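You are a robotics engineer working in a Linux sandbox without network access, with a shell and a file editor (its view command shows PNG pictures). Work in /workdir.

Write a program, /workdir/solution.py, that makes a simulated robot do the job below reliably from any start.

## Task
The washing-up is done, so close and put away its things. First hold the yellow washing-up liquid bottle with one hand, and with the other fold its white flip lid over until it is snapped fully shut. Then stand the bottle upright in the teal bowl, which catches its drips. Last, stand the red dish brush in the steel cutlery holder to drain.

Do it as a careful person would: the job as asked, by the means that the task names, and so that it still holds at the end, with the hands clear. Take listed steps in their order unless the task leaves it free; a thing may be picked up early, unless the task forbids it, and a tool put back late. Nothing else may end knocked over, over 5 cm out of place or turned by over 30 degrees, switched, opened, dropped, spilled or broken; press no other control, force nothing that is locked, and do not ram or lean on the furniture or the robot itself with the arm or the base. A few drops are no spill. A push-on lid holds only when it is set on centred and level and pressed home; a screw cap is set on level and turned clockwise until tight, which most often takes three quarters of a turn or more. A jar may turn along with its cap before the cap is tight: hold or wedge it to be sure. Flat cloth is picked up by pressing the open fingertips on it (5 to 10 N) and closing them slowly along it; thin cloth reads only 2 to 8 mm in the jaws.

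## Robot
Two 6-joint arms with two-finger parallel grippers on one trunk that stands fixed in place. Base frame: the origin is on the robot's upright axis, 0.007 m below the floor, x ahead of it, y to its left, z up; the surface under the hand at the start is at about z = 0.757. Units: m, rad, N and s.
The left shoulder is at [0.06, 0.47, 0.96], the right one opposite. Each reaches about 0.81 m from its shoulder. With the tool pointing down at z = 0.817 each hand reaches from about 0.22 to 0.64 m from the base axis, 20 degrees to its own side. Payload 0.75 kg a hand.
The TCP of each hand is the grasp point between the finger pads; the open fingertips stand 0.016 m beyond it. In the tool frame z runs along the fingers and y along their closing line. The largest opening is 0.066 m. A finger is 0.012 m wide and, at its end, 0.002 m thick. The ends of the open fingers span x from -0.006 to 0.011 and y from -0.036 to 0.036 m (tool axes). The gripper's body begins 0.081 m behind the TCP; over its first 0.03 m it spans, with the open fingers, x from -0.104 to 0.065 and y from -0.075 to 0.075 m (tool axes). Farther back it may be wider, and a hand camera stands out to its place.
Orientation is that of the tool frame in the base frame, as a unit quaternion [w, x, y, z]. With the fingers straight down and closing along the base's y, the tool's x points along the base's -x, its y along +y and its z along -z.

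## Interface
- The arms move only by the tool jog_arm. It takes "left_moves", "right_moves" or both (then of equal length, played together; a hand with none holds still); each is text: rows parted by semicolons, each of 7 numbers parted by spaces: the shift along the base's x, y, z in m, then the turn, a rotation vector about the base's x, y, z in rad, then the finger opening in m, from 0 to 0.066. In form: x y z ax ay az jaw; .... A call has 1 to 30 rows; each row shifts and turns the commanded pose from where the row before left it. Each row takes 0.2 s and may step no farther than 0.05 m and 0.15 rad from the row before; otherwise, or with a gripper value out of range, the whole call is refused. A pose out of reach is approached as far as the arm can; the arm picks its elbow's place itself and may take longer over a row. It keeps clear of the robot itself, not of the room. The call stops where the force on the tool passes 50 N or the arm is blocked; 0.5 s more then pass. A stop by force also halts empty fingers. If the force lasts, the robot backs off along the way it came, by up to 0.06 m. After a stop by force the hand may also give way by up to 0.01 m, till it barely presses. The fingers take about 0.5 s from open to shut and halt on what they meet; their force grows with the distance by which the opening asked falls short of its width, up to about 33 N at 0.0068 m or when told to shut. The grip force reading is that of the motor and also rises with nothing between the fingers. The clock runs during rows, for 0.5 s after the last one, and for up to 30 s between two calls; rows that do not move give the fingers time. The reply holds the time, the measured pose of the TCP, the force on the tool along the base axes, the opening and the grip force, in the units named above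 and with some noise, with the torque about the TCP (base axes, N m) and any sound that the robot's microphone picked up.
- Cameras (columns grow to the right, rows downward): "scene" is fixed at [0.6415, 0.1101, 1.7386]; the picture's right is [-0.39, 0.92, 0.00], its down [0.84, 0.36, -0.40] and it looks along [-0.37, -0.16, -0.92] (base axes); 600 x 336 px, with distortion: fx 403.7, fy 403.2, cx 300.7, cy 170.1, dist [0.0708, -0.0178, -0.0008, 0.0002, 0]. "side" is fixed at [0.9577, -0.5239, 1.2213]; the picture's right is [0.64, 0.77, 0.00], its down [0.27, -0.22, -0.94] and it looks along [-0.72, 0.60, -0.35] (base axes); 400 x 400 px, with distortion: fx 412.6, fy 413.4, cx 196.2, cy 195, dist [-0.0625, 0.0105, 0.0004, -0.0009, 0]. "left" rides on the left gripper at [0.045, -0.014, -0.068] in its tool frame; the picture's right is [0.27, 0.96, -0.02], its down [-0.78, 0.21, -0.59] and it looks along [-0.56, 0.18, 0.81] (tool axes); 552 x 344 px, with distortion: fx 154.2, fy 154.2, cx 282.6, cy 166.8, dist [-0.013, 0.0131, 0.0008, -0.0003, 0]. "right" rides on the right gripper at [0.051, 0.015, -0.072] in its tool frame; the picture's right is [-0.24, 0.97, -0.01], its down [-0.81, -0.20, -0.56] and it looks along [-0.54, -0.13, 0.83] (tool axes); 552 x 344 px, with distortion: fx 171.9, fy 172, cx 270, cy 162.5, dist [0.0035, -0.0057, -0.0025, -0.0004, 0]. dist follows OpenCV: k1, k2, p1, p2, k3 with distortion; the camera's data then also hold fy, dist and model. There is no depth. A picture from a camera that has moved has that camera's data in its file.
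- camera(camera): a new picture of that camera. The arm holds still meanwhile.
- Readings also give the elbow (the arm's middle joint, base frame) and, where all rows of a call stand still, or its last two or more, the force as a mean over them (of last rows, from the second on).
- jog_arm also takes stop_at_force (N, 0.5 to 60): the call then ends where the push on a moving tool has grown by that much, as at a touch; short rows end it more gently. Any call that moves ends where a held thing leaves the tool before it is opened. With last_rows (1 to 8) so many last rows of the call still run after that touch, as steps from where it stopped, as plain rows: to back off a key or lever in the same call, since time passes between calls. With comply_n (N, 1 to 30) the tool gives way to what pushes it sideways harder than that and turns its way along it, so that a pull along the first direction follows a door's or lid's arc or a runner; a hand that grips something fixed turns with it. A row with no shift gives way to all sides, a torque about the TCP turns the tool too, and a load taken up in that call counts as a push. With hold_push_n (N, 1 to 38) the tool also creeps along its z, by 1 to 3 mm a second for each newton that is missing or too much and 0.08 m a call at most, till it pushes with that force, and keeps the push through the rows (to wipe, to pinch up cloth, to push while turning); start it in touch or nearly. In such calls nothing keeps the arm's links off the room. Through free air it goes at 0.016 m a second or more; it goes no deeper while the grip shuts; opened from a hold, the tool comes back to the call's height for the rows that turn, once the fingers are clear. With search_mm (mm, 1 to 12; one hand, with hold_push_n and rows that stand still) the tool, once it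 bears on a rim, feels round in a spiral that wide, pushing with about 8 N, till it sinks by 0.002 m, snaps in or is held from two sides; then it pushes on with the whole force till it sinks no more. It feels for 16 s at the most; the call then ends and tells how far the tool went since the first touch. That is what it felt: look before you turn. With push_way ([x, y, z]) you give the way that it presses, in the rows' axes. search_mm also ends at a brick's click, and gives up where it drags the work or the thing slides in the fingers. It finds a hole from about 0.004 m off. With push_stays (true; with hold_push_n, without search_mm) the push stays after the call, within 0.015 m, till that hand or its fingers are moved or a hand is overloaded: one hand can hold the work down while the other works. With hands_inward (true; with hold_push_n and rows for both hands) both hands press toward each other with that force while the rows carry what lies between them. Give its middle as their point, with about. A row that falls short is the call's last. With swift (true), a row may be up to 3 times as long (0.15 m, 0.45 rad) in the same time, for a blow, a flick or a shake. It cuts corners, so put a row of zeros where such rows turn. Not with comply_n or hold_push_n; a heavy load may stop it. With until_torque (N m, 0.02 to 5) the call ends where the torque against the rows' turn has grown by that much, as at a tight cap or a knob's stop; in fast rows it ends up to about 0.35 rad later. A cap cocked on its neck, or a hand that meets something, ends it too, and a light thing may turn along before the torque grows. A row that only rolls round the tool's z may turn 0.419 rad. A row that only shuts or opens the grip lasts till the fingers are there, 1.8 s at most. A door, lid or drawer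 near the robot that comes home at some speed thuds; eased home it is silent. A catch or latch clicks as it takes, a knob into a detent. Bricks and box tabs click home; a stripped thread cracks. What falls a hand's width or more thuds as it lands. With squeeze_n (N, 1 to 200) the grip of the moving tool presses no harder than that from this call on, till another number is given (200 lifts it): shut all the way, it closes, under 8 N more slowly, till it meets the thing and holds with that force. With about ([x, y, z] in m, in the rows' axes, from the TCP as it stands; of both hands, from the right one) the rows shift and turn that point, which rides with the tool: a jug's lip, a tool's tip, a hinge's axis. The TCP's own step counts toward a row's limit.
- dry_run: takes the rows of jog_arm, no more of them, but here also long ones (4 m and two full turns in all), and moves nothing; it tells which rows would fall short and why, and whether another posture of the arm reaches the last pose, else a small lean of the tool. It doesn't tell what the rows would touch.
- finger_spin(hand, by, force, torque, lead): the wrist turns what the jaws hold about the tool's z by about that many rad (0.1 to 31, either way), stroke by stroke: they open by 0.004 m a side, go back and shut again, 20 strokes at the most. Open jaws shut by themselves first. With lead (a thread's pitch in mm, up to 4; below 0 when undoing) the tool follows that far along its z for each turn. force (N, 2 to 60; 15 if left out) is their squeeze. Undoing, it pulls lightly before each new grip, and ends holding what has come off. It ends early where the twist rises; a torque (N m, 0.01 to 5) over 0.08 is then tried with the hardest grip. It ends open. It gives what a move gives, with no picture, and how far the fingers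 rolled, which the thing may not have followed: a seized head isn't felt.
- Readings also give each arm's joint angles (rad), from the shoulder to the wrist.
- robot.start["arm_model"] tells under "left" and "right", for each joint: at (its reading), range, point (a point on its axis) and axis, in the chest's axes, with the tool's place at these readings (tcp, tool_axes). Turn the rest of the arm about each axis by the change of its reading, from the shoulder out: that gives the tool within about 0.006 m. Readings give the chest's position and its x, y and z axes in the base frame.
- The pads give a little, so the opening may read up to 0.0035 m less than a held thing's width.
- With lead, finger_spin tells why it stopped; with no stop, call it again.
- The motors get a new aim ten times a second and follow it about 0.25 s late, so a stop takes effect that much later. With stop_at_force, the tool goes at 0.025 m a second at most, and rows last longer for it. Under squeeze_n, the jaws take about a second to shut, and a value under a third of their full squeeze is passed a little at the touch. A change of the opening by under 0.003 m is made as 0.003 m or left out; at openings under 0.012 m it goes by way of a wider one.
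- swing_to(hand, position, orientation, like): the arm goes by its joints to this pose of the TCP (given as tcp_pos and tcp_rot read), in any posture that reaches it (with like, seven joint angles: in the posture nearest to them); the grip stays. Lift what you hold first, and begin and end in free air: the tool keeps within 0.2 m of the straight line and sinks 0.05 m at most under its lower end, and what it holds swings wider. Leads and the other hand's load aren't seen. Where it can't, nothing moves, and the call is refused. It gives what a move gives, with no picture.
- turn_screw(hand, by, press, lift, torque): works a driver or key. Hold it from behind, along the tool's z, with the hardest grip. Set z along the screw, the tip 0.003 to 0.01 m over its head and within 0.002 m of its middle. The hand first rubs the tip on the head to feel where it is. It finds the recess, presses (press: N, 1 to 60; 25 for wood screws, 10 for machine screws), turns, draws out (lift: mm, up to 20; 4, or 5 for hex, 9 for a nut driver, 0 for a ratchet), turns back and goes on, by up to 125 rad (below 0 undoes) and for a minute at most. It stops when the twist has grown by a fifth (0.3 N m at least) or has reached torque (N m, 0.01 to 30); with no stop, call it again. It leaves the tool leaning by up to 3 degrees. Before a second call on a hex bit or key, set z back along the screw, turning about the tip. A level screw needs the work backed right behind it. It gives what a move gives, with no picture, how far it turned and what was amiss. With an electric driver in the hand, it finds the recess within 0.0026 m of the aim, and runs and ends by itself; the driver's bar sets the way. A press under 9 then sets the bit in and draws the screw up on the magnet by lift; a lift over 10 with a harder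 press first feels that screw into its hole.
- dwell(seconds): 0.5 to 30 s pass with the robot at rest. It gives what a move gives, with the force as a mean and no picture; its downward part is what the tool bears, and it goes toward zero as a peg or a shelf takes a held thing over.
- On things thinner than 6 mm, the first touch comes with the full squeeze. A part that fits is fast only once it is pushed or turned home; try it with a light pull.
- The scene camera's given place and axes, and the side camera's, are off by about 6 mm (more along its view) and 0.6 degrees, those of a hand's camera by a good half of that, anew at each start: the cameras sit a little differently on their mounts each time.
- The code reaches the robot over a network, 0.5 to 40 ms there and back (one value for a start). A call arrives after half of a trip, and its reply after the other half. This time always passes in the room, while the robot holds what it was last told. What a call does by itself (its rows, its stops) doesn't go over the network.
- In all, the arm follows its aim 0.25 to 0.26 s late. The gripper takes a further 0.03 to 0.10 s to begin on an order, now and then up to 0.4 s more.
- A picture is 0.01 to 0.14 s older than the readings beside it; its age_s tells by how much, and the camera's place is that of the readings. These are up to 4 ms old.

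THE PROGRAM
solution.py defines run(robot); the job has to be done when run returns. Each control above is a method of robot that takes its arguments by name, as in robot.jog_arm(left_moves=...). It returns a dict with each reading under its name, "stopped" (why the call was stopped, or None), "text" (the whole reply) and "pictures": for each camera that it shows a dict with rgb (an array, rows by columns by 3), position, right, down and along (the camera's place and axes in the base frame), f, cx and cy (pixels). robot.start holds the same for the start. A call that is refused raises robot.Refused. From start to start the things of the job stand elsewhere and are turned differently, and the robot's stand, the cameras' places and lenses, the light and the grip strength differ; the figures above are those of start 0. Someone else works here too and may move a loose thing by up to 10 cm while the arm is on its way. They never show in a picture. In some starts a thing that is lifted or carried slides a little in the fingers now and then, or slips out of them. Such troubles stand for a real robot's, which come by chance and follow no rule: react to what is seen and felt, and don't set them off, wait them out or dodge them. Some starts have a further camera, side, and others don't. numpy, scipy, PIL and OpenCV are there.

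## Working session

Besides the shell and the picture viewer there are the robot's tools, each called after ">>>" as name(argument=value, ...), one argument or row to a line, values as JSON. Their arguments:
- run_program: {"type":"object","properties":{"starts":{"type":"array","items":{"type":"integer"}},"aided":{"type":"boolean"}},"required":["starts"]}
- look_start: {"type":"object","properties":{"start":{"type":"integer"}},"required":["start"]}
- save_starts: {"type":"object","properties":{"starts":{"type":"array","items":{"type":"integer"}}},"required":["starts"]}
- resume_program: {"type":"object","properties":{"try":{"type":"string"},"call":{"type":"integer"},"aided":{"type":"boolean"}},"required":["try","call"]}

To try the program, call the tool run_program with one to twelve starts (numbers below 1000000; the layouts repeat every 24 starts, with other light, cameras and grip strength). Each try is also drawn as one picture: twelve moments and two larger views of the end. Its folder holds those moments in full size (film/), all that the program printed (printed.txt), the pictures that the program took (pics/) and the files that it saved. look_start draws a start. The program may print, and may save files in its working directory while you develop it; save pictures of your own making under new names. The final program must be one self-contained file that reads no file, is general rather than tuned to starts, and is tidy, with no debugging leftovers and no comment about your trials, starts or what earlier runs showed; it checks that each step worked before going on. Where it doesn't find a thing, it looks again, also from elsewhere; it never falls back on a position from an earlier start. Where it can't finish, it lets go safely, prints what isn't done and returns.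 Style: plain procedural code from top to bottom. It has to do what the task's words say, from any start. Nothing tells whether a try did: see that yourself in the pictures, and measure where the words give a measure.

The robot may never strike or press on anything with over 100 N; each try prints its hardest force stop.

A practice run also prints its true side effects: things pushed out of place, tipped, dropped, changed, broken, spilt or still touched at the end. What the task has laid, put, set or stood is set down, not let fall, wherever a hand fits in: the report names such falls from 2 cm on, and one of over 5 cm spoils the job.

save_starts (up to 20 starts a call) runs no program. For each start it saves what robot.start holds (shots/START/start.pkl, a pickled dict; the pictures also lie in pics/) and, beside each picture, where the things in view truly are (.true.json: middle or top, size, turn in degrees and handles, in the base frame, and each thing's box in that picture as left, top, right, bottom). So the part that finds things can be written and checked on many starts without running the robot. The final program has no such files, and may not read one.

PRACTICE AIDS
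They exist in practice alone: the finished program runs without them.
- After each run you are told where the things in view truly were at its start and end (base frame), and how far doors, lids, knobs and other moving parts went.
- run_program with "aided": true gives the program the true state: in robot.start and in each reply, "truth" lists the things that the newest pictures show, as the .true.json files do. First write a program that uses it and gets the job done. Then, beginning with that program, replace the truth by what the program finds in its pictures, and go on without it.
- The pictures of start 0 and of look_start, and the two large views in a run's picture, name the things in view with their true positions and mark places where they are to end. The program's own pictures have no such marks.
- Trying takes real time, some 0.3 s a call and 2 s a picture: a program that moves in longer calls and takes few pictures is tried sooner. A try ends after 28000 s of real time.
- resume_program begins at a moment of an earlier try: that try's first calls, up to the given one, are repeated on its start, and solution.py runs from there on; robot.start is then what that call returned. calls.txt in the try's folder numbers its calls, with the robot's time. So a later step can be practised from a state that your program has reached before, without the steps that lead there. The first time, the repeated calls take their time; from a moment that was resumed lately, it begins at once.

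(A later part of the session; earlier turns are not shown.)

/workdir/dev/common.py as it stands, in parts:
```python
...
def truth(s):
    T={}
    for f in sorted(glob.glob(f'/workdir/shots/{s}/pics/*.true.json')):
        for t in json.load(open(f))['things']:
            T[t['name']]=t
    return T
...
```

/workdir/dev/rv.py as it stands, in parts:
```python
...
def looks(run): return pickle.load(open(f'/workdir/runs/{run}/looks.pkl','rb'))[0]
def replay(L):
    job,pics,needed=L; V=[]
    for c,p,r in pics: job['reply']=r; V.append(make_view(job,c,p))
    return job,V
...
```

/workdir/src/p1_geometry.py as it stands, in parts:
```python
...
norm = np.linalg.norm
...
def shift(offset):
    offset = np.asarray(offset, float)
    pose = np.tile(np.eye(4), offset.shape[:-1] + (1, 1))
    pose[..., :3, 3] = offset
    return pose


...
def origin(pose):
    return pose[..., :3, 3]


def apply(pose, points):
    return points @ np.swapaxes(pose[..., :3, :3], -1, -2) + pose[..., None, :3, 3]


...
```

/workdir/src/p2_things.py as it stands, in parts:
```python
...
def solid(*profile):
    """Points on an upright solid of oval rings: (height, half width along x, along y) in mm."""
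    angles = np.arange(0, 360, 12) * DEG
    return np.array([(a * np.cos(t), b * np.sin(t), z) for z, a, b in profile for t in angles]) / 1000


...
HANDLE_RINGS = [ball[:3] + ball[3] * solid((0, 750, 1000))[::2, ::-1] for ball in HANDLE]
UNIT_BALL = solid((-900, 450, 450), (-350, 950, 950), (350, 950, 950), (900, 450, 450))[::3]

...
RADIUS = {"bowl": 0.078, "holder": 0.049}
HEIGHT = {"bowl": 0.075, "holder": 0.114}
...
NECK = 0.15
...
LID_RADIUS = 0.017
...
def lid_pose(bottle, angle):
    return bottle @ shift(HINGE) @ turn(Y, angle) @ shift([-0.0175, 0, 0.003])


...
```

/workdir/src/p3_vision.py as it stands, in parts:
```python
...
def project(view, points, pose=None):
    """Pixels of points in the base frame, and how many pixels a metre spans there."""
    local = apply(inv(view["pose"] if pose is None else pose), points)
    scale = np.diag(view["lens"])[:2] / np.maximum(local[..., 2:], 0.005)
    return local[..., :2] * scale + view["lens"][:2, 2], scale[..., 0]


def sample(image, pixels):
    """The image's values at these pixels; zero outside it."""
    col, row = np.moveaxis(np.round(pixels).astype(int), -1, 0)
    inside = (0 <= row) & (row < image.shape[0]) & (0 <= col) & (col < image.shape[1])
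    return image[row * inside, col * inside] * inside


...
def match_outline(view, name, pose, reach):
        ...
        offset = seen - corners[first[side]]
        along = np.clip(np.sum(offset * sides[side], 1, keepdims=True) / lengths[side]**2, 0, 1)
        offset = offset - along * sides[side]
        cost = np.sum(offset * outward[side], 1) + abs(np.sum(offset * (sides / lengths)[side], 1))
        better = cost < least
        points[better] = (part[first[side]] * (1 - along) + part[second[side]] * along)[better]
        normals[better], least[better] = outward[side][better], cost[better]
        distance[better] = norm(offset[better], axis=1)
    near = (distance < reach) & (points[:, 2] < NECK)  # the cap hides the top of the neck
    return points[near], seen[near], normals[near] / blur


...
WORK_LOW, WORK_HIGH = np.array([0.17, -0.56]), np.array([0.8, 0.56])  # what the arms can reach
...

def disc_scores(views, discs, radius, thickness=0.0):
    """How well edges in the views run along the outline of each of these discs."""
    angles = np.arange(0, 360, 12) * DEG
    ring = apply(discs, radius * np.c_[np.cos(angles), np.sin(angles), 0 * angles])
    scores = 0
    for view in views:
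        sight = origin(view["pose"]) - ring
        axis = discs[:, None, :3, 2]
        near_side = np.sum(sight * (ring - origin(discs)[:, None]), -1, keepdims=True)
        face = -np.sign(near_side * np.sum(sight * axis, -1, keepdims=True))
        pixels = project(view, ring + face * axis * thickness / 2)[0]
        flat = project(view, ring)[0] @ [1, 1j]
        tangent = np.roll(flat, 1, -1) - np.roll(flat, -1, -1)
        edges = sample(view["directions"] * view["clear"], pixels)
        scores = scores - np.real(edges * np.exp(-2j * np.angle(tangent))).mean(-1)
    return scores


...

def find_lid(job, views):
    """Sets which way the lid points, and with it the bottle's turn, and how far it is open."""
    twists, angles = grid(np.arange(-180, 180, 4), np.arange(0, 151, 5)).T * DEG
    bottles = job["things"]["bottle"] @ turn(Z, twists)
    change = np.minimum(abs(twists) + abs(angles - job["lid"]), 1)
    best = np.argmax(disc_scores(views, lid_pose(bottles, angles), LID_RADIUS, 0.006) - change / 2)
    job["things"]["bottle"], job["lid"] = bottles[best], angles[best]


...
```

```bash
cd /workdir; cat src/p6_task.py; cat dev/trace.py dev/mk.sh
```

```text
# ---------------------------------------------------------------- handling things

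SQUEEZE = {"bottle": 12, "brush": 200}  # N; the bottle is soft
GRIPPED_WIDTH = {"bottle": (0.015, 0.045), "brush": (0.006, 0.032)}


def still_held(job):
    narrowest, widest = GRIPPED_WIDTH[job["held"]["name"]]
    return narrowest < job["reply"][job["held"]["hand"] + "_opening"] < widest


def check_grip(job):
    held = job["held"]
    job["things"][held["name"]] = tool_now(job, held["hand"]) @ inv(held["grip"])
    if not still_held(job):
        raise RuntimeError(f"the {held['name']} is not in the fingers")


def take(job, plan):
    """Grips the thing as planned, looking again on the way. False if things have been moved."""
    hand, name = plan["hand"], plan["name"]
    stand_back(job, OTHER[hand], middle(name, job["things"][name]))
    set_jaw(job, hand, plan["jaw"])
    above, _, planned = way_in(job["things"][name] @ plan["grip"])
    swing(job, hand, solve_joints(job, hand, above, plan["bend"])[0])
    for short in ([0.07, 0.04], [0.0]):
        look(job, name)
        tool = job["things"][name] @ plan["grip"]
        corners = tool @ shift(np.outer(short, -Z))
        balls = hand_balls(job, hand, line(tool_now(job, hand), *corners), plan["jaw"])
        if (norm(step_between(planned, tool) / np.repeat([0.015, 0.3], 3)) > 1
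                or headroom(job, balls, name, 0).min() < -0.005):
            stand_back(job, hand, middle(name, job["things"][name]))
            return False
        move_exactly(job, hand, *corners)
    job["held"] = {**plan, "taken from": job["things"][name], "margin": 0.005, "cost": 0}
    set_jaw(job, hand, 0.0, SQUEEZE[name])
    check_grip(job)
    return True


def carry(job, goals, goal_costs=0):
    """Brings the held thing above the easiest of the goals and returns that goal."""
    held = job["held"]
    check_grip(job)
    plan = plan_carrying(job, [{**held, "joints": joints_now(job, held["hand"])}], goals, goal_costs)
    if not plan:
        raise RuntimeError(f"there is no free way for the {held['name']}")
    move_exactly(job, held["hand"], *plan["path"][1:])
    check_grip(job)
    return plan["goal"]


def lower(job, goal):
    """Lowers the held thing to the goal, and a little farther so that it surely stands."""
    hand, tool = job["held"]["hand"], goal @ job["held"]["grip"]
    move_exactly(job, hand, shift(0.008 * Z) @ tool)
    move(job, hand, shift(0.003 * Z) @ tool, shift(-0.002 * Z) @ tool)
    check_grip(job)


def release(job):
    hand, name = job["held"]["hand"], job["held"]["name"]
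    job["held"] = None
    set_jaw(job, hand, min(job["reply"][hand + "_opening"] + 0.008, OPEN), SQUEEZE[name])
    set_jaw(job, hand, max(job["jaw"][hand], JAW[name]))
    stand_back(job, hand, middle(name, job["things"][name]))


def set_down(job, goal):
    lower(job, carry(job, goal[None]))
    job["things"][job["held"]["name"]] = goal
    release(job)


def make_handier(job, name):
    """Stands, turns or shifts the thing on the counter so that the next step becomes possible."""
    plan = plan_transfer(job, name, *handier_poses(job, name))
    if not plan:
        raise RuntimeError(f"no hand can take the {name} where it is")
    if take(job, plan):
        set_down(job, plan["goal"])


def free_hands(job):
    """Puts a thing that is still held back where it came from and takes both hands away."""
    if job["held"] and still_held(job):
        with suppress(RuntimeError, job["robot"].Refused):
            set_down(job, job["held"]["taken from"])
    if job["held"]:
        release(job)
    for hand in HANDS:
        stand_back(job, hand)
        set_jaw(job, hand, OPEN)


# ---------------------------------------------------------------- the steps of the job

def is_upright(pose):
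    return pose[2, 2] > np.cos(8 * DEG)


def is_put_away(job, name):
    pose, home = job["things"][name], job["things"][HOME[name]]
    foot, top = apply(inv(home) @ pose, BALLS[name][[0, -1], :3])
    inside = norm(foot[:2]) < 0.05 and foot[2] < 0.05 and top[2] > HEIGHT[HOME[name]]
    return inside and (name == "brush" or is_upright(pose))


def fold_lid(job, push):
    """Folds the lid of the held bottle over and presses it, ever harder, until it clicks."""
    hand = push["hand"]
    set_jaw(job, hand, 0.0)
    start = folding_way(job["things"]["bottle"], *push["angles"])[0]
    swing(job, hand, solve_joints(job, hand, start, push["bend"])[0])
    look(job, "bottle")
    way = folding_way(job["things"]["bottle"], *push["angles"])
    job["clicked"] = False
    move_exactly(job, hand, way[1])
    for corner in way[2:]:
        move(job, hand, corner)
    presses = 0
    while not job["clicked"] and presses < 9 and norm(job["reply"][hand + "_force"]) < 42:
        move(job, hand, shift(-0.01 * Z) @ way[-1])
        presses += 1
    move(job, hand, shift((0.03 + 0.007 * presses) * Z) @ way[-1])
    move(job, hand, way[0])
    job["lid"] = 0.0
    look(job)
    stand_back(job, hand)
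    set_jaw(job, hand, OPEN)


def shut_lid(job):
    for _ in range(6):
        plans = plan_folding(job) if is_upright(job["things"]["bottle"]) else None
        if not plans:
            make_handier(job, "bottle")
        elif take(job, plans[0]):
            seen_shut = job["lid"] < 15 * DEG
            fold_lid(job, plans[1])
            job["shut"] = job["lid"] < 15 * DEG and (job["clicked"] or seen_shut)
            job["things"]["bottle"] = job["held"]["taken from"]
            release(job)
            if job["shut"]:
                return
            raise RuntimeError("the lid has not snapped shut")
        look(job, "bottle")
    raise RuntimeError("the lid cannot be reached")


def stand_in_home(job, name, goal):
    """Carries the held thing over its home, aims by sight and sets it down in there."""
    for _ in range(4):
        carry(job, goal[None])
        look(job, name, HOME[name])
        before = goal
        goals = put_away_poses(job, name, HEADINGS)
        goal = carry(job, goals, norm(goals - before, axis=(1, 2)))
        if distance_between(before, goal) < 0.015:
            lower(job, goal)
            look(job, name)
            if is_put_away(job, name):
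                job["things"][name] = goal
                release(job)
                return
    raise RuntimeError(f"the {name} does not go into the {HOME[name]}")


HEADINGS = np.arange(0, 360, 10) * DEG


def put_away(job, name):
    for _ in range(5):
        look(job, name, HOME[name])
        if is_put_away(job, name):
            return
        plan = plan_transfer(job, name, put_away_poses(job, name, HEADINGS), 0)
        if not plan:
            make_handier(job, name)
        elif take(job, plan):
            stand_in_home(job, name, plan["goal"])
    raise RuntimeError(f"the {name} does not stay in the {HOME[name]}")


def new_job(robot):
    job = {"robot": robot, "reply": robot.start, "held": None, "things": {},
           "errors": {"left": np.zeros(12), "right": np.zeros(12), "scene": np.zeros(6)},
           "counter": 0.75, "calibrated": False, "surveys": 0,
           "lid": 145 * DEG, "clicked": False, "shut": False,
           "jaw": dict.fromkeys(HANDS, OPEN), "lead": dict.fromkeys(HANDS, np.zeros(6)), "lens": {}}
    for hand in HANDS:
        camera = shift(robot.start["pictures"][hand]["position"])
        job["lens"][hand] = origin(inv(tool_now(job, hand)) @ camera)
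    return job


def run(robot):
    job = new_job(robot)
    undone = ["shut the lid", "stand the bottle in the bowl", "stand the brush in the holder"]
    done = 0
    for attempt in range(8):
        try:
            if attempt:
                free_hands(job)
            survey(job, ["bottle"])
            if not job["shut"]:
                shut_lid(job)
            done = 1
            put_away(job, "bottle")
            done = 2
            put_away(job, "brush")
            if is_put_away(job, "bottle"):
                print("Done: the lid is shut, the bottle is in the bowl, the brush is in the holder.")
                return
        except (RuntimeError, robot.Refused) as trouble:
            print("Trouble:", trouble)
    with suppress(RuntimeError, robot.Refused):
        free_hands(job)
    print("Not done:", "; ".join(undone[done:]))


# ---- development trace
import pickle, time, traceback
_OUT=open('trace.txt','w'); _N={'bottle':'washing-up liquid bottle','bowl':'bowl','brush':'dish brush','holder':'spoon holder'}; _S={'pics':[],'looks':[],'truth':{}}
def _p(*a): print(*a,file=_OUT,flush=True)
def _mm(v): return str(np.round(np.asarray(v)*1000).astype(int).tolist()).replace(' ','')
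def _wrap(name,after):
    f=globals()[name]
    def g(*a,**k):
        try: r=f(*a,**k)
        except Exception as e:
            if name in('command','take_in'): after(None,*a,**k); _p('  !!',name,e)
            raise
        after(r,*a,**k); return r
    globals()[name]=g
def _cmd(r,job,control,**k):
    r=job['reply']; ex={k:v for k,v in r.items() if not k.startswith(('left_','right_','chest')) and 'joints allow' not in k and k not in('t','text','pictures','truth','arm_model','stopped') and v is not None and 'mean' not in k}
    if ex: _p('  *',r['t'],control,str(ex)[:150])
def _move(r,job,hand,*c):
    s=step_between(c[-1],tool_now(job,hand)); r=job['reply']
    _p('  move',r['t'],hand[0],len(c),_mm(origin(c[-1])),'e',_mm(s[:3]),'r%.1f'%(norm(s[3:])/DEG),'F',_mm(np.array(r[hand+'_force'])/1000),'o',r[hand+'_opening'],'q',np.round(joints_now(job,hand)[3:],2))
def _view(r,job,camera,picture): _S['pics'].append((camera,picture,{k:v for k,v in job['reply'].items() if k not in('pictures','text')}))
_ti=take_in
def take_in(job,views,needed):
    import copy
    _S['looks'].append((copy.deepcopy({k:v for k,v in job.items() if k not in('robot','reply')}),_S['pics'][-len(views):],needed)); _S['t0']=time.process_time()
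    return _ti(job,views,needed)
def _take_in(r,job,views,needed):
    dt=time.process_time()-_S['t0']; T=_S['truth']; o=[]
    for n,P in job['things'].items():
        t=T.get(_N[n]); c=apply(P,np.array([[0,0,{'bottle':.09,'brush':.02,'bowl':.007,'holder':.004}[n]]]))[0]
        q=best_pose(job,views,n,[P])[1] if n in COLOURS else disc_scores(views,(P@shift(.114*Z))[None],.047)[0]
        o.append(n[:3]+(('e'+_mm(c-t.get('centre',t.get('top')))) if t else _mm(c))+('y%d t%d'%(bearing(P[:3,0])/DEG,np.arccos(min(P[2,2],1))/DEG) if n in BALLS else '')+' q%.2f'%q)
    l=T.get('flip lid'); _S['truth']={}
    _p('LOOK',len(_S['looks'])-1,job['reply']['t'],*o,'lid %d'%round(job['lid']/DEG),'(%d y%d)'%(l['now'],np.degrees(np.arctan2(-l['axis'][0],l['axis'][1]))) if l else '','%.1fs'%dt)
def _plan(p): return p and '%s b%d m%s c%.1f'%(p['hand'],p['bend'],p['margin'],p['cost'])+(' ang%s'%np.round(np.degrees(p['angles'])) if 'angles' in p else ' q%s'%np.round(p['joints'],1))
_wrap('command',_cmd); _wrap('move',_move); _wrap('make_view',_view); _wrap('take_in',_take_in)
_wrap('swing',lambda r,job,hand,g:_p('  swing',job['reply']['t'],hand[0],_mm(origin(tool_now(job,hand))),'dq%.1f'%(abs(joints_now(job,hand)-g).max()/DEG)))
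_wrap('set_jaw',lambda r,job,hand,o,*a:_p('  jaw',hand[0],round(o,3),job['reply'][hand+'_opening'],job['reply'][hand+'_finger_force']))
_wrap('plan_transfer',lambda r,job,n,*a:_p('PLAN',n,_plan(r),r and _mm(origin(r['goal']))+'y%d'%(bearing(r['goal'][:3,0])/DEG)))
_wrap('plan_folding',lambda r,job:_p('FOLD',r and [_plan(p) for p in r]))
_wrap('calibrate',lambda r,job,views:_p('CAL',job['counter'].round(4),[(n,round(float(best_pose(job,views,n,[p])[1]),2)) for n,p in job['things'].items()]))
_run=run
class _Spy:
    def __init__(s,r): s._r=r
    def __getattr__(s,k): return getattr(s._r,k)
    def camera(s,**k):
        r=s._r.camera(**k); _S['truth'].update({t['name']:t for t in r.get('truth') or []}); return r
def run(robot):
    try: _run(_Spy(robot))
    except Exception: traceback.print_exc(limit=-3,file=_OUT); print('CRASH',traceback.format_exc(limit=-2))
    _OUT.flush(); pickle.dump((_S['looks'],_S['pics'][:11]),open('looks.pkl','wb'))
cd /workdir; cat src/p?_*.py > dev/clean.py; if [ "$1" = clean ]; then cp dev/clean.py solution.py; else cat dev/clean.py dev/trace.py > solution.py; fi; wc -l dev/clean.py
```

```bash
cd /workdir; ls runs; ls runs/009*; cat dev/rv.py; cat dev/t7.py; cat dev/common.py
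```

```text
003_start0
004_start2
004_start3
004_start7
005_start2
005_start3
005_start7
006_start3
006_start7
007_start2
007_start3
007_start7
008_start0
008_start1
008_start10
008_start11
008_start12
008_start13
008_start15
008_start4
008_start5
008_start6
008_start8
008_start9
009_start0
009_start13
009_start7
runs/009_start0:
calls.txt
film
film.png
looks.pkl
pics
printed.txt
solution.py
trace.txt

runs/009_start13:
calls.txt
film
film.png
looks.pkl
pics
printed.txt
solution.py
trace.txt

runs/009_start7:
calls.txt
film
film.png
looks.pkl
pics
printed.txt
solution.py
trace.txt
import sys
from common import *
from clean import *
np.set_printoptions(suppress=True,precision=2,linewidth=200)
def looks(run): return pickle.load(open(f'/workdir/runs/{run}/looks.pkl','rb'))[0]
def replay(L):
    job,pics,needed=L; V=[]
    for c,p,r in pics: job['reply']=r; V.append(make_view(job,c,p))
    return job,V
def draw(job,v,zoom=None):
    im=np.clip(v['rgb'],0,255).astype(np.uint8)[:,:,::-1].copy()
    cv2.drawContours(im,cv2.findContours((~v['clear']).astype(np.uint8),cv2.RETR_LIST,1)[0],-1,(255,0,255),1)
    k=1;o=np.zeros(2)
    if zoom is not None:
        u,sc=project(v,np.array([zoom[0]])); k=170/(sc[0]*zoom[1]); o=170-k*u[0]
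        if k<0.8: k=1;o=np.zeros(2)
        else: im=cv2.warpAffine(im,np.c_[np.eye(2)*k,o],(340,340),flags=cv2.INTER_CUBIC)
    for n,P in job['things'].items():
        for part in PARTS[n]+([apply(lid_pose(np.eye(4),job['lid']),solid((-3,17,17),(3,17,17)))] if n=='bottle' else []):
            if apply(inv(v['pose'])@P,part)[:,2].min()>0: cv2.polylines(im,[cv2.convexHull(np.round((project(v,apply(P,part))[0]*k+o)*16).astype(np.int32))],True,(255,0,0),1,cv2.LINE_AA,4)
    return im
if __name__=='__main__':
    ims=[]
    for a in sys.argv[1:]:
        run,i,n=a.split(':'); job,V=replay(looks(run)[int(i)]); take_in(job,V,())
        if n in COLOURS: print(a,*agreement(job,V,n,job['things'][n]))
        ims+=[draw(job,v,(middle(n,job['things'][n]),0.17) if n else None) for v in (V if len(V)<4 else [V[0],V[4],V[8]])]
    sheet(ims,'/workdir/pics/a.png',3,(460,300))
import sys,time
from common import *
from clean import *
np.set_printoptions(suppress=True,precision=1,linewidth=200)
N={'bottle':'washing-up liquid bottle','bowl':'bowl','brush':'dish brush','holder':'spoon holder'}
class R: pass
def mkjob(s):
    r=R(); r.start=start(s); job=new_job(r); T=truth(s); z=T[N['bowl']]['top'][2]-0.007; job['counter']=z
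    job['things']={n:shift(T[N[n]].get('centre',T[N[n]].get('top'))[:2]+[z])@turn(Z,T[N[n]]['yaw']*DEG) for n in N}
    job['reply']=dict(job['reply'])
    for h in HANDS: job['reply'][h+'_joint angles']=np.insert(np.array([bearing(WORK_MIDDLE-SHOULDER[h]),-.86,2.33,0,.9,0])*JOINT_SENSE[h],2,0)
    return job
def d(T): return '%d/%d'%(bearing(T[:3,2])/DEG,-np.arcsin(T[2,2])/DEG)
def sim(job):
    o=[]
    for k in range(4):
        p=plan_folding(job) if is_upright(job['things']['bottle']) else None
        if p: o.append('fold %s%s %s sl%s'%(p[0]['hand'][0],'*'*(p[0]['margin']<.01),d(job['things']['bottle']@p[0]['grip']),np.degrees(p[1]['angles']).round())); break
        p=plan_transfer(job,'bottle',*handier_poses(job,'bottle'))
        if not p: o.append('NOTURN'); break
        st=step_between(job['things']['bottle'],p['goal']); o.append('turn %s %d %dmm'%(p['hand'][0],st[5]/DEG,norm(st[:3])*1000)); job['things']['bottle']=p['goal']
    else: o.append('NOFOLD')
    job['shut']=True; job['lid']=0
    for n in('bottle','brush'):
      for k in range(3):
        p=plan_transfer(job,n,put_away_poses(job,n,HEADINGS),0)
        if p: o.append('| %s%s %s>%s'%(p['hand'][0],'*'*(p['margin']<.01),d(job['things'][n]@p['grip']),d(p['goal']@p['grip']))+(' q%s>%s'%(p['joints'][3:],postures(job,p,(p['goal']@p['grip'])[None])[0][0,3:]) if n=='brush' else '')); job['things'][n]=p['goal']; break
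        p=plan_transfer(job,n,*handier_poses(job,n))
        if not p: o.append('| NO '+n); break
        o.append('| shift'); job['things'][n]=p['goal']
      else: o.append('NO '+n)
    return ' '.join(o)
if __name__=='__main__':
  for s in range(int(sys.argv[1]),24,2):
    t0=time.time(); job=mkjob(s); print(s,sim(job),'%.0fs'%(time.time()-t0))
import json,pickle,glob,numpy as np,cv2
def truth(s):
    T={}
    for f in sorted(glob.glob(f'/workdir/shots/{s}/pics/*.true.json')):
        for t in json.load(open(f))['things']:
            T[t['name']]=t
    return T
def start(s): return pickle.load(open(f'/workdir/shots/{s}/start.pkl','rb'))
def proj(p,P):
    P=np.atleast_2d(np.array(P,float))-p['position']
    x=P@p['right']/(P@p['along']); y=P@p['down']/(P@p['along'])
    k1,k2,p1,p2,k3=p.get('dist',np.zeros(5)); r2=x*x+y*y
    g=1+k1*r2+k2*r2**2+k3*r2**3
    xd=x*g+2*p1*x*y+p2*(r2+2*x*x); yd=y*g+p1*(r2+2*y*y)+2*p2*x*y
    return np.c_[xd*p['f']+p['cx'],yd*p.get('fy',p['f'])+p['cy']]
def crop(p,P,half,out=300):
    u,v=proj(p,P)[0]
    d=np.linalg.norm(np.array(P)-p['position']); h=half*p['f']/d; s=out/(2*h)
    M=np.array([[s,0,out/2-s*u],[0,s,out/2-s*v]])
    return cv2.warpAffine(p['rgb'][:,:,::-1].copy(),M,(out,out),flags=cv2.INTER_CUBIC)
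def sheet(files,out,cols=3,size=(600,380)):
    ims=[]
    for f in files:
        im=cv2.imread(f) if isinstance(f,str) else f
        s=min(size[0]/im.shape[1],size[1]/im.shape[0]); im=cv2.resize(im,None,fx=s,fy=s,interpolation=cv2.INTER_CUBIC if s>1 else cv2.INTER_AREA)[:size[1],:size[0]]
        c=np.zeros((size[1],size[0],3),np.uint8); c[:im.shape[0],:im.shape[1]]=im
        if isinstance(f,str): cv2.putText(c,f.split('/')[-1][:-4],(5,18),0,0.55,(0,255,255),2)
        ims.append(c)
    while len(ims)%cols: ims.append(np.zeros_like(ims[0]))
    cv2.imwrite(out,np.vstack([np.hstack(ims[i:i+cols]) for i in range(0,len(ims),cols)]))
```

```bash
cd /workdir; grep -E 'LOOK|PLAN|FOLD|!!|\*' runs/009_start0/trace.txt | cut -c1-190 | head -30; cd dev; python -c "
from common import *
T=truth(0)
for k in ('dish brush','spoon holder','bowl'): print(T[k])
"; python rv.py 009_start0:7:bottle 009_start0:8:bottle 009_start0:13:brush
```

```text
LOOK 0 34.7 bote[2,3,0]y-8 t0 q0.90 bowe[1,4,0] q0.97 brue[2,3,0]y83 t0 q0.96 hole[2,3,0] q7.72 lid 140 (144 y-9) 1.8s
FOLD None
PLAN bottle right b-1 m0.02 c1.2 q[ 0.7  0.4  2.2 -0.6 -0.9  0.2] [408,-98,757]y-90
LOOK 1 44.5 bote[2,1,0]y-10 t0 q0.99 bowe[1,3,-1] q0.94 brue[2,2,0]y83 t0 q1.00 hole[4,6,0] q1.53 lid 145 (144 y-9) 0.6s
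LOOK 2 49.1 bote[2,1,0]y-7 t0 q1.00 bowe[1,3,-1] q0.92 brue[2,2,0]y83 t0 q0.98 hole[312,317,0] q1.92 lid 150 (144 y-9) 0.6s
LOOK 3 76.4 bote[1,3,0]y-96 t0 q0.90 bowe[1,4,0] q0.95 brue[2,2,0]y83 t0 q0.98 hole[4,4,0] q2.88 lid 140 (144 y-96) 0.6s
FOLD ['left b-1 m0.02 c0.1 q[-1.3  1.   0.9 -1.6 -1.1  1.2]', 'right b1 m0.02 c-0.5 ang[ 0. 48.]']
LOOK 4 83.5 bote[1,4,0]y-97 t0 q0.86 bowe[1,4,1] q0.93 brue[2,3,0]y83 t0 q0.97 hole[4,4,0] q2.50 lid 145 (144 y-96) 1.0s
LOOK 5 88.4 bote[1,3,0]y-99 t0 q1.00 bowe[1,3,1] q0.91 brue[2,2,0]y83 t0 q0.97 hole[4,4,0] q2.69 lid 145 (144 y-96) 0.6s
LOOK 6 98.9 bote[3,4,-1]y-99 t0 q0.94 bowe[1,4,1] q0.86 brue[2,2,0]y83 t0 q0.96 hole[4,4,0] q1.91 lid 140 (144 y-96) 0.7s
  * 108.8 jog_arm {'heard': 'click'}
LOOK 7 113.6 bote[2,3,-2]y-103 t0 q0.94 bowe[1,4,0] q0.91 brue[2,2,0]y83 t0 q0.97 hole[4,6,0] q1.52 lid 5 (0 y-96) 0.7s
LOOK 8 126.6 bote[1,3,0]y-96 t0 q0.89 bowe[1,4,0] q0.93 brue[2,2,0]y83 t0 q0.98 hole[4,4,0] q2.82 lid 5 (0 y-96) 0.6s
PLAN bottle left b-1 m0.02 c0.1 q[-1.3  0.9  1.1 -1.5 -1.   1. ] [486,167,764]y-69
LOOK 9 133.4 bote[1,3,0]y-94 t0 q0.95 bowe[1,4,1] q0.93 brue[2,2,0]y83 t0 q0.96 hole[4,4,0] q2.55 lid 5 (0 y-96) 0.5s
LOOK 10 138.0 bote[1,4,0]y-94 t0 q0.89 bowe[1,4,1] q0.90 brue[2,2,0]y83 t0 q0.98 hole[4,4,0] q2.79 lid 5 (0 y-96) 0.5s
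LOOK 11 152.1 bote[0,4,-3]y-81 t2 q0.98 bow[487,167,765] q0.96 brue[2,2,0]y83 t0 q0.97 hole[4,4,0] q2.55 lid 5 (0 y-72) 0.6s
LOOK 12 161.8 bote[-2,3,3]y-67 t6 q0.89 bow[487,167,765] q0.99 brue[2,2,0]y83 t0 q0.97 hole[4,4,0] q2.57 lid 5 (0 y-61) 0.6s
LOOK 13 172.1 bote[-2,4,1]y-79 t0 q0.99 bowe[1,2,0] q0.92 brue[2,3,0]y83 t0 q0.99 hole[4,4,0] q2.55 lid 5 (0 y-62) 0.6s
LOOK 14 174.0 bote[-2,4,1]y-79 t0 q0.98 bowe[1,2,0] q0.92 brue[2,3,0]y83 t0 q0.99 hole[4,4,0] q2.56 lid 5 (0 y-62) 0.6s
PLAN brush right b1 m0.02 c0.0 q[ 1.   0.5  1.8 -0.   0.9 -0.5] [482,-257,866]y-19
LOOK 15 180.6 bote[5,2,26]y-62 t8 q0.79 bowe[1,2,0] q0.90 brue[2,2,0]y83 t0 q1.00 hole[4,4,0] q1.88 lid 5 (0 y-62) 0.8s
LOOK 16 186.2 bote[4,3,26]y-60 t8 q0.80 bow[487,166,764] q0.91 brue[3,1,0]y84 t0 q0.98 hole[4,4,0] q1.32 lid 5 (0 y-62) 0.8s
LOOK 17 194.1 bote[1,3,-7]y113 t0 q0.91 bow[487,166,764] q0.94 brue[2,2,0]y84 t0 q0.98 hole[4,4,0] q2.14 lid 5 (0 y-62) 0.7s
PLAN brush right b1 m0.02 c2.8 q[ 1.   0.6  1.7  0.1  1.2 -0.6] [482,-257,866]y-19
LOOK 18 200.2 bote[0,3,-7]y113 t0 q0.86 bow[487,166,764] q0.94 brue[3,2,0]y84 t0 q1.00 hole[4,4,0] q1.85 lid 5 (0 y-62) 1.0s
LOOK 19 205.3 bote[-1,4,-7]y112 t0 q0.87 bow[487,166,764] q0.94 brue[4,1,0]y84 t0 q0.94 hole[4,4,0] q1.44 lid 5 (0 y-62) 0.5s
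LOOK 20 219.7 bote[-8,6,-6]y113 t0 q0.87 bow[487,166,764] q0.94 brue[4,3,0]y-21 t59 q0.93 hole[4,4,0] q1.52 lid 5 (0 y-62) 0.6s
LOOK 21 230.0 bote[-11,8,-6]y114 t0 q0.85 bow[487,166,765] q0.94 brue[3,3,1]y-20 t58 q0.94 hole[5,2,0] q1.56 lid 5 (0 y-62) 0.9s
LOOK 22 238.9 bote[1,3,-6]y116 t0 q0.93 bow[487,167,765] q0.95 brue[3,3,-1]y-14 t0 q0.83 hole[52,-16,-43] q0.31 lid 5 (0 y-62) 1.9s
{'name': 'dish brush', 'centre': [0.284, -0.151, 0.777], 'size': [0.25, 0.05, 0.039], 'yaw': 84.0, 'tilt': 0, 'foot_top_z': [0.757, 0.797], 'handles': [[0.277, -0.215, 0.77]], 'box': [140, 246, 168, 269]}
{'name': 'spoon holder', 'top': [0.433, -0.244, 0.761], 'size': [0.066, 0.066], 'yaw': 35.0}
{'name': 'bowl', 'top': [0.485, 0.163, 0.764], 'size': [0.073, 0.073], 'yaw': 56.0}
009_start0:7:bottle [0.65 0.32 0.45] [0.   0.02 0.07]
009_start0:8:bottle [0.81 0.9  0.6 ] [0.   0.   0.28]
009_start0:13:brush [1.   1.   0.73] [0.   0.   0.03]
```

View /workdir/pics/a.png

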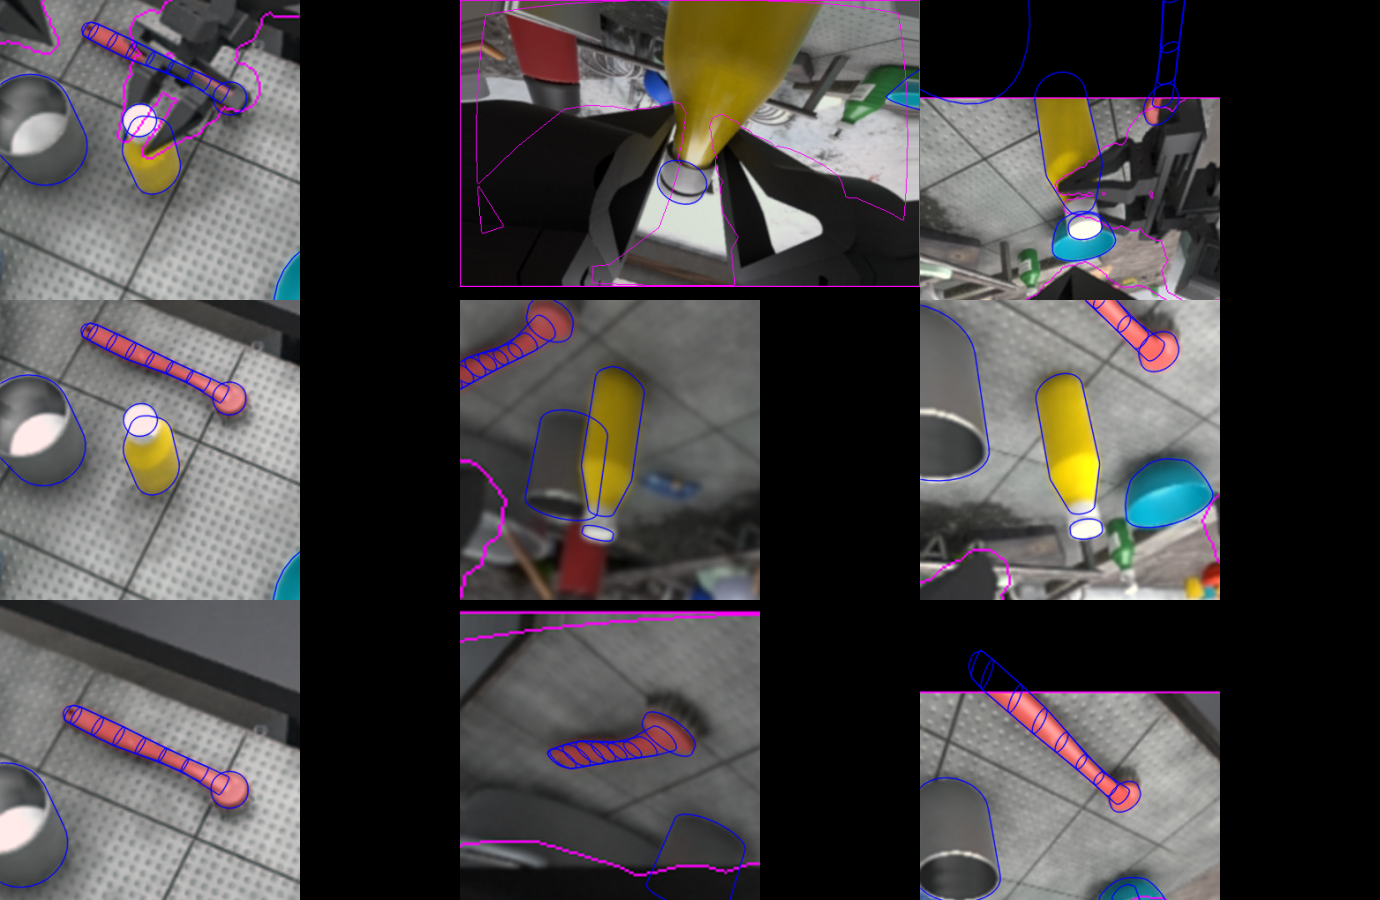

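```bash
cd /workdir; grep -E 'LOOK' runs/009_start13/trace.txt | cut -c1-190 | tail -3; cd dev; python rv.py 009_start0:13:bottle 009_start0:15:bottle 009_start0:21:bottle
```

```text
LOOK 30 349.1 bote[-14,3,1]y-152 t0 q1.00 bowe[-1,2,-1] q0.91 brue[1,2,-1]y-11 t58 q0.88 hole[1,3,-1] q2.16 lid 5 (0 y-180) 0.7s
LOOK 31 358.9 bote[-15,3,1]y-152 t0 q1.00 bowe[-1,2,-1] q0.91 brue[1,2,0]y-9 t59 q0.99 hole[6,1,-1] q1.62 lid 5 (0 y-180) 0.6s
LOOK 32 367.9 bote[-3,3,1]y179 t0 q1.00 bowe[-2,2,-1] q0.94 brue[1,2,0]y-8 t45 q0.96 hole[2,3,-1] q2.96 lid 5 (0 y-180) 0.9s
009_start0:13:bottle [0.51 0.71 0.24] [0.   0.01 0.  ]
009_start0:15:bottle [0.8  0.48 0.29] [0.   0.32 0.1 ]
009_start0:21:bottle [0.59 0.3  0.  ] [0.   0.15 0.  ]
```

View /workdir/pics/a.png

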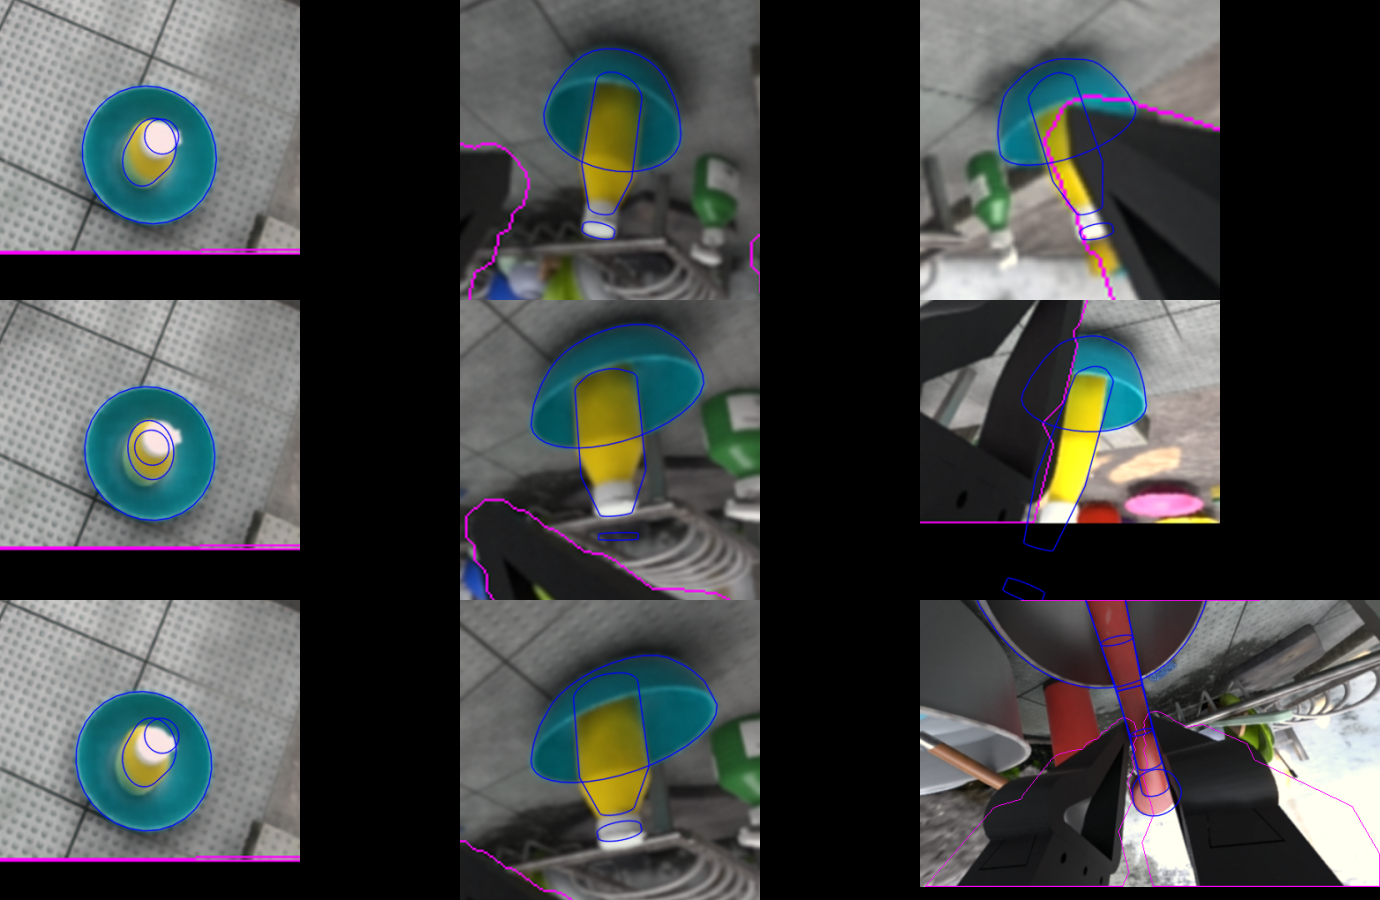

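```bash
cd /workdir && python - <<'EOF'
import re
p='src/p3_vision.py'; s=open(p).read()
s=s.replace('''    near = (distance < reach) & (points[:, 2] < NECK)  # the cap hides the top of the neck
''','''    near = distance < reach
    if name == "bottle":  # its cap hides the top of the neck, and the bowl may hide its foot
        beside_bowl = sample(view["patches"]["bowl"][0], seen + 3 * facing)
        near &= (points[:, 2] < NECK) & ~(beside_bowl & (points[:, 2] < 0.03))
''')
a=s.index('def disc_scores'); b=s.index('def find_lid')
s=s[:a]+'''def edge_scores(view, points, tangents):
    """How well the view's edges run along these tangents at these points, from -1 to 1."""
    pixels = project(view, points)[0]
    along = (project(view, points + 0.001 * tangents)[0] - pixels) @ [1, 1j]
    edges = sample(view["directions"] * view["clear"], pixels)
    return -np.real(edges * np.exp(-2j * np.angle(along)))


def grid(*axes):
    return np.stack(np.meshgrid(*axes), -1).reshape(-1, len(axes))


def holder_evidence(view, spots):
    """Above zero where the holder's rim and sides show, below where they are plainly missing."""
    across = np.cross(Z, spots - origin(view["pose"]))
    across *= RADIUS["holder"] / norm(across, axis=1, keepdims=True)
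    side, height = grid([-1, 1], np.linspace(0.015, HEIGHT["holder"] - 0.01, 8)).T[..., None]
    sides = spots[:, None] + side * across[:, None] + height * Z
    rims = spots[:, None] + (RADIUS["holder"] - 0.002) * CIRCLE + HEIGHT["holder"] * Z
    points = np.hstack([rims, sides])
    scores = edge_scores(view, points, np.vstack([np.cross(Z, CIRCLE), side * Z]))
    plain = view["clear"] & ~np.any([mask for mask, _ in view["patches"].values()], 0)
    pixels, scale = project(view, points)
    return np.mean((scores - 0.35) * sample(plain, pixels) * np.minimum(scale / 400, 1), 1)


def find_holder(job, views):
    """The steel holder has no colour of its own, so it is found by its edges alone."""
    def evidence(spots):
        marks = sum(holder_evidence(view, spots) for view in views)
        if "holder" in job["things"]:
            moved = norm(spots - origin(job["things"]["holder"]), axis=1)
            marks += np.interp(moved, [0, 0.015, 0.12, 0.15], [0.3, 0, 0, -0.5])
        return marks

    coarse = grid(*map(np.arange, WORK_LOW, WORK_HIGH, [0.005] * 2), [job["counter"]])
    nearby = grid(*[np.linspace(-0.003, 0.003, 5)] * 2, [0])
    fine = np.vstack(coarse[np.argsort(-evidence(coarse))[:20], None] + nearby)
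    marks = evidence(fine)
    return shift(fine[marks.argmax()]) if marks.max() > 0.2 else None


def lid_scores(view, lids):
    """How well edges in the view run along the outline of the lid in each of these poses."""
    ring = apply(lids, LID_RADIUS * CIRCLE)
    sight, outward = origin(view["pose"]) - ring, ring - origin(lids)[:, None]
    axis = lids[:, None, :3, 2]
    face = -np.sign(np.sum(sight * outward, -1) * np.sum(sight * axis, -1))[..., None]
    return edge_scores(view, ring + 0.003 * face * axis, np.cross(axis, outward)).mean(1)


'''+s[b:]
s=s.replace('''    best = np.argmax(disc_scores(views, lid_pose(bottles, angles), LID_RADIUS, 0.006) - change / 2)
''','''    lids = lid_pose(bottles, angles)
    best = np.argmax(sum(lid_scores(view, lids) for view in views) - change / 2)
''')
open(p,'w').write(s)
p='src/p2_things.py'; s=open(p).read()
s=s.replace('''UNIT_BALL = solid''','''CIRCLE = solid((0, 1000, 1000))
UNIT_BALL = solid''')
open(p,'w').write(s)
p='dev/trace.py'; s=open(p).read()
s=s.replace("disc_scores(views,(P@shift(.114*Z))[None],.047)[0]","sum(holder_evidence(v,origin(P)[None])[0] for v in views)")
open(p,'w').write(s)
EOF
sh dev/mk.sh; cat > dev/t8.py <<'EOF'
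import sys
from rv import *
for run in sys.argv[1:]:
    Ls=looks(run); tr=origin(Ls[1][0]['things']['holder']); o=[]
    for i,L in enumerate(Ls):
        job,V=replay(L)
        coarse = grid(*map(np.arange, WORK_LOW, WORK_HIGH, [0.005] * 2), [job["counter"]])
        e=sum(holder_evidence(v,coarse) for v in V); d=norm(coarse-tr,axis=1)
        o.append('%d:%s n%.2f m%.2f f%.2f'%(i,'/'.join('%d'%(100*holder_evidence(v,tr[None])[0]) for v in V),e[(d>.02)&(d<.13)].max(),np.median(e[(d>.03)&(d<.1)]),e[d>.13].max()))
    print(run,' | '.join(o))
EOF
cd dev; (python t8.py 009_start0 009_start13 > /tmp/a &  python t8.py 009_start7 > /tmp/b; wait); cat /tmp/a /tmp/b
```

```text
1154 dev/clean.py
009_start0 0:45/-4/66/15/14/22/45/32/0/63/0 n-0.83 m-2.40 f0.13 | 1:43/-4/0 n-0.03 m-0.52 f0.17 | 2:28/-6/0 n0.01 m-0.46 f0.57 | 3:44/-1/68 n-0.23 m-0.88 f0.16 | 4:45/0/68 n-0.03 m-0.75 f0.21 | 5:46/0/69 n-0.07 m-0.74 f0.44 | 6:45/4/0 n0.12 m-0.42 f0.56 | 7:45/2/0 n0.15 m-0.40 f0.47 | 8:45/-4/66 n-0.15 m-0.87 f0.18 | 9:46/0/73 n0.07 m-0.76 f0.22 | 10:46/1/73 n-0.05 m-0.71 f0.35 | 11:44/0/72 n-0.18 m-0.75 f0.23 | 12:44/0/73 n-0.19 m-0.75 f0.30 | 13:44/-4/71 n-0.19 m-0.82 f0.23 | 14:44/-4/72 n-0.18 m-0.82 f0.23 | 15:47/6/12 n-0.11 m-0.67 f0.19 | 16:46/0/0 n-0.05 m-0.49 f0.18 | 17:46/8/25 n-0.11 m-0.71 f0.13 | 18:49/4/2 n-0.11 m-0.65 f0.20 | 19:45/5/0 n-0.03 m-0.48 f0.19 | 20:40/6/0 n-0.10 m-0.56 f0.11 | 21:21/5/0 n-0.03 m-0.54 f0.24 | 22:-39/-16/-24 n-0.32 m-0.95 f0.15 | 23:-39/-7/-26/-25/-29/-21/-14/-20/0/-10/0 n-0.85 m-2.11 f0.13 | 24:-40/-5/-31 n-0.29 m-0.82 f0.16 | 25:-39/-5/-31 n-0.29 m-0.82 f0.16 | 26:-39/-15/-25/-25/-23/-31/-32/-4/-16/-40/-25 n-1.31 m-2.96 f0.08 | 27:-40/-17/-25 n-0.36 m-0.93 f0.12 | 28:-40/-17/-26 n-0.37 m-0.94 f0.12 | 29:-40/-9/-30/-19/-33/-30/-30/-1/0/-28/-12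 n-1.17 m-2.52 f0.21 | 30:-40/-8/-29 n-0.25 m-0.88 f0.20 | 31:-39/-9/-28 n-0.25 m-0.88 f0.20 | 32:-39/-7/-30/-25/-31/-21/-16/-20/0/-10/0 n-0.78 m-2.12 f0.14 | 33:-40/-7/-26 n-0.27 m-0.81 f0.16 | 34:-40/-7/-26 n-0.27 m-0.82 f0.16 | 35:-40/-16/-30/-24/-29/-34/-33/-1/-14/-39/-24 n-1.16 m-2.93 f0.00 | 36:-40/-17/-29 n-0.32 m-0.93 f0.16 | 37:-40/-17/-29 n-0.31 m-0.93 f0.16 | 38:-40/-7/-29/-18/-31/-31/-29/-1/0/-26/-9 n-1.08 m-2.53 f0.14 | 39:-40/-8/-25 n-0.33 m-0.88 f0.20 | 40:-40/-8/-25 n-0.32 m-0.88 f0.19 | 41:-40/-8/-29/-24/-29/-21/-16/-19/0/-9/0 n-0.86 m-2.11 f0.19 | 42:-39/-5/-33 n-0.29 m-0.81 f0.16 | 43:-40/-5/-33 n-0.26 m-0.81 f0.15
009_start13 0:62/56/75/61/75/61/60/69/23/57/44 n-1.43 m-3.53 f0.06 | 1:62/30/0 n0.18 m-0.46 f0.22 | 2:59/6/0 n0.21 m-0.41 f0.18 | 3:62/0/0 n0.29 m-0.34 f0.28 | 4:62/0/0 n0.28 m-0.34 f0.26 | 5:61/59/74 n-0.04 m-1.03 f0.17 | 6:60/0/71 n0.13 m-0.70 f0.26 | 7:60/0/72 n0.11 m-0.70 f0.26 | 8:61/53/73/43/58/63/46/70/-3/51/15 n-1.03 m-3.09 f-0.02 | 9:61/54/73 n-0.10 m-1.01 f0.12 | 10:62/0/71 n0.13 m-0.70 f0.26 | 11:61/0/70 n0.13 m-0.70 f0.25 | 12:63/0/71 n0.11 m-0.70 f0.26 | 13:63/0/73 n0.13 m-0.70 f0.24 | 14:62/61/77/68/64/52/49/63/58/55/73 n-1.44 m-3.68 f0.11 | 15:61/59/80 n-0.01 m-1.05 f0.11 | 16:62/0/67 n0.12 m-0.63 f0.26 | 17:61/0/66 n0.08 m-0.66 f0.27 | 18:61/0/65 n0.07 m-0.63 f0.27 | 19:61/0/66 n0.09 m-0.65 f0.27 | 20:62/0/66 n0.08 m-0.63 f0.26 | 21:62/0/66 n0.10 m-0.65 f0.27 | 22:62/0/67 n0.12 m-0.63 f0.27 | 23:63/0/66 n0.10 m-0.63 f0.27 | 24:63/0/66 n0.11 m-0.63 f0.26 | 25:62/0/67 n0.10 m-0.63 f0.27 | 26:61/0/66 n0.10 m-0.64 f0.27 | 27:61/0/67 n0.10 m-0.64 f0.27 | 28:63/24/3 n0.04 m-0.60 f0.23 | 29:61/18/0 n0.13 m-0.46 f0.25 | 30:54/52/0 n0.04 m-0.61 f0.19 | 31:34/47/-9 n-0.10 m-0.61 f0.28 | 32:48/38/61 n0.04 m-0.95 f0.13
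009_start7 0:43/7/76/14/31/17/41/56/0/72/17 n-0.77 m-2.70 f0.09 | 1:43/6/75 n-0.00 m-0.78 f0.27 | 2:42/-12/74 n-0.11 m-0.94 f0.22 | 3:35/-18/15 n0.10 m-0.58 f0.29 | 4:31/-17/0 n0.07 m-0.55 f0.29 | 5:42/3/73 n-0.01 m-0.85 f0.26 | 6:43/21/78 n-0.02 m-0.81 f0.27 | 7:42/3/78 n0.04 m-0.80 f0.28 | 8:41/0/78 n0.05 m-0.71 f0.27 | 9:41/0/78 n0.10 m-0.71 f0.27 | 10:44/-3/78 n-0.03 m-0.79 f0.27 | 11:41/-2/78 n-0.02 m-0.79 f0.29 | 12:42/2/-1 n0.24 m-0.55 f0.34 | 13:45/-1/0 n0.29 m-0.45 f0.38 | 14:1/4/0 n0.16 m-0.29 f0.34 | 15:42/0/81/13/29/10/42/19/0/63/0 n-0.76 m-2.29 f0.30 | 16:43/1/76 n0.07 m-0.79 f0.23 | 17:41/1/75 n0.05 m-0.79 f0.24 | 18:42/0/-1 n0.22 m-0.55 f0.33 | 19:45/0/0 n0.29 m-0.45 f0.37 | 20:1/-1/0 n0.13 m-0.27 f0.34 | 21:42/4/74/10/39/36/37/58/42/61/42 n-0.99 m-3.15 f0.21 | 22:42/0/72 n0.06 m-0.83 f0.19 | 23:42/1/71 n0.08 m-0.84 f0.19 | 24:41/2/-1 n0.25 m-0.55 f0.34 | 25:43/0/0 n0.31 m-0.45 f0.35 | 26:2/3/0 n0.19 m-0.29 f0.28 | 27:41/7/72/15/31/23/42/53/0/71/18 n-0.62 m-2.76 f0.47 | 28:42/3/74 n0.07 m-0.83 f0.29 | 29:42/4/75 n0.07 m-0.83 f0.30 | 30:43/0/-1 n0.23 m-0.55 f0.34 | 31:44/0/0 n0.31 m-0.44 f0.37 | 32:0/0/0 n0.17 m-0.28 f0.33 | 33:42/0/75/13/27/11/41/20/0/63/0 n-0.73 m-2.28 f0.35 | 34:43/0/74 n0.06 m-0.78 f0.21 | 35:43/0/71 n0.05 m-0.79 f0.21 | 36:42/0/0 n0.24 m-0.54 f0.32 | 37:44/-1/0 n0.27 m-0.44 f0.35 | 38:2/1/0 n0.16 m-0.28 f0.30 | 39:41/7/75/14/39/35/38/57/41/65/49 n-1.01 m-3.16 f0.14 | 40:42/4/76 n0.06 m-0.84 f0.21 | 41:41/4/76 n0.04 m-0.84 f0.23 | 42:42/-1/0 n0.23 m-0.55 f0.35 | 43:43/0/0 n0.32 m-0.44 f0.36 | 44:1/4/0 n0.16 m-0.28 f0.30 | 45:43/7/78/15/33/24/44/52/0/68/22 n-0.52 m-2.74 f0.38 | 46:41/8/76 n0.06 m-0.82 f0.24 | 47:42/8/76 n0.06 m-0.83 f0.24 | 48:41/-1/0 n0.21 m-0.54 f0.31 | 49:44/0/0 n0.33 m-0.43 f0.30 | 50:0/3/0 n0.17 m-0.29 f0.27 | 51:43/0/77/15/37/16/39/23/0/58/0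 n-0.68 m-2.27 f0.24 | 52:40/-1/74 n0.09 m-0.78 f0.21 | 53:42/0/73 n0.12 m-0.79 f0.21 | 54:41/0/0 n0.24 m-0.54 f0.33 | 55:44/-1/0 n0.30 m-0.44 f0.32 | 56:1/2/0 n0.10 m-0.29 f0.29
```

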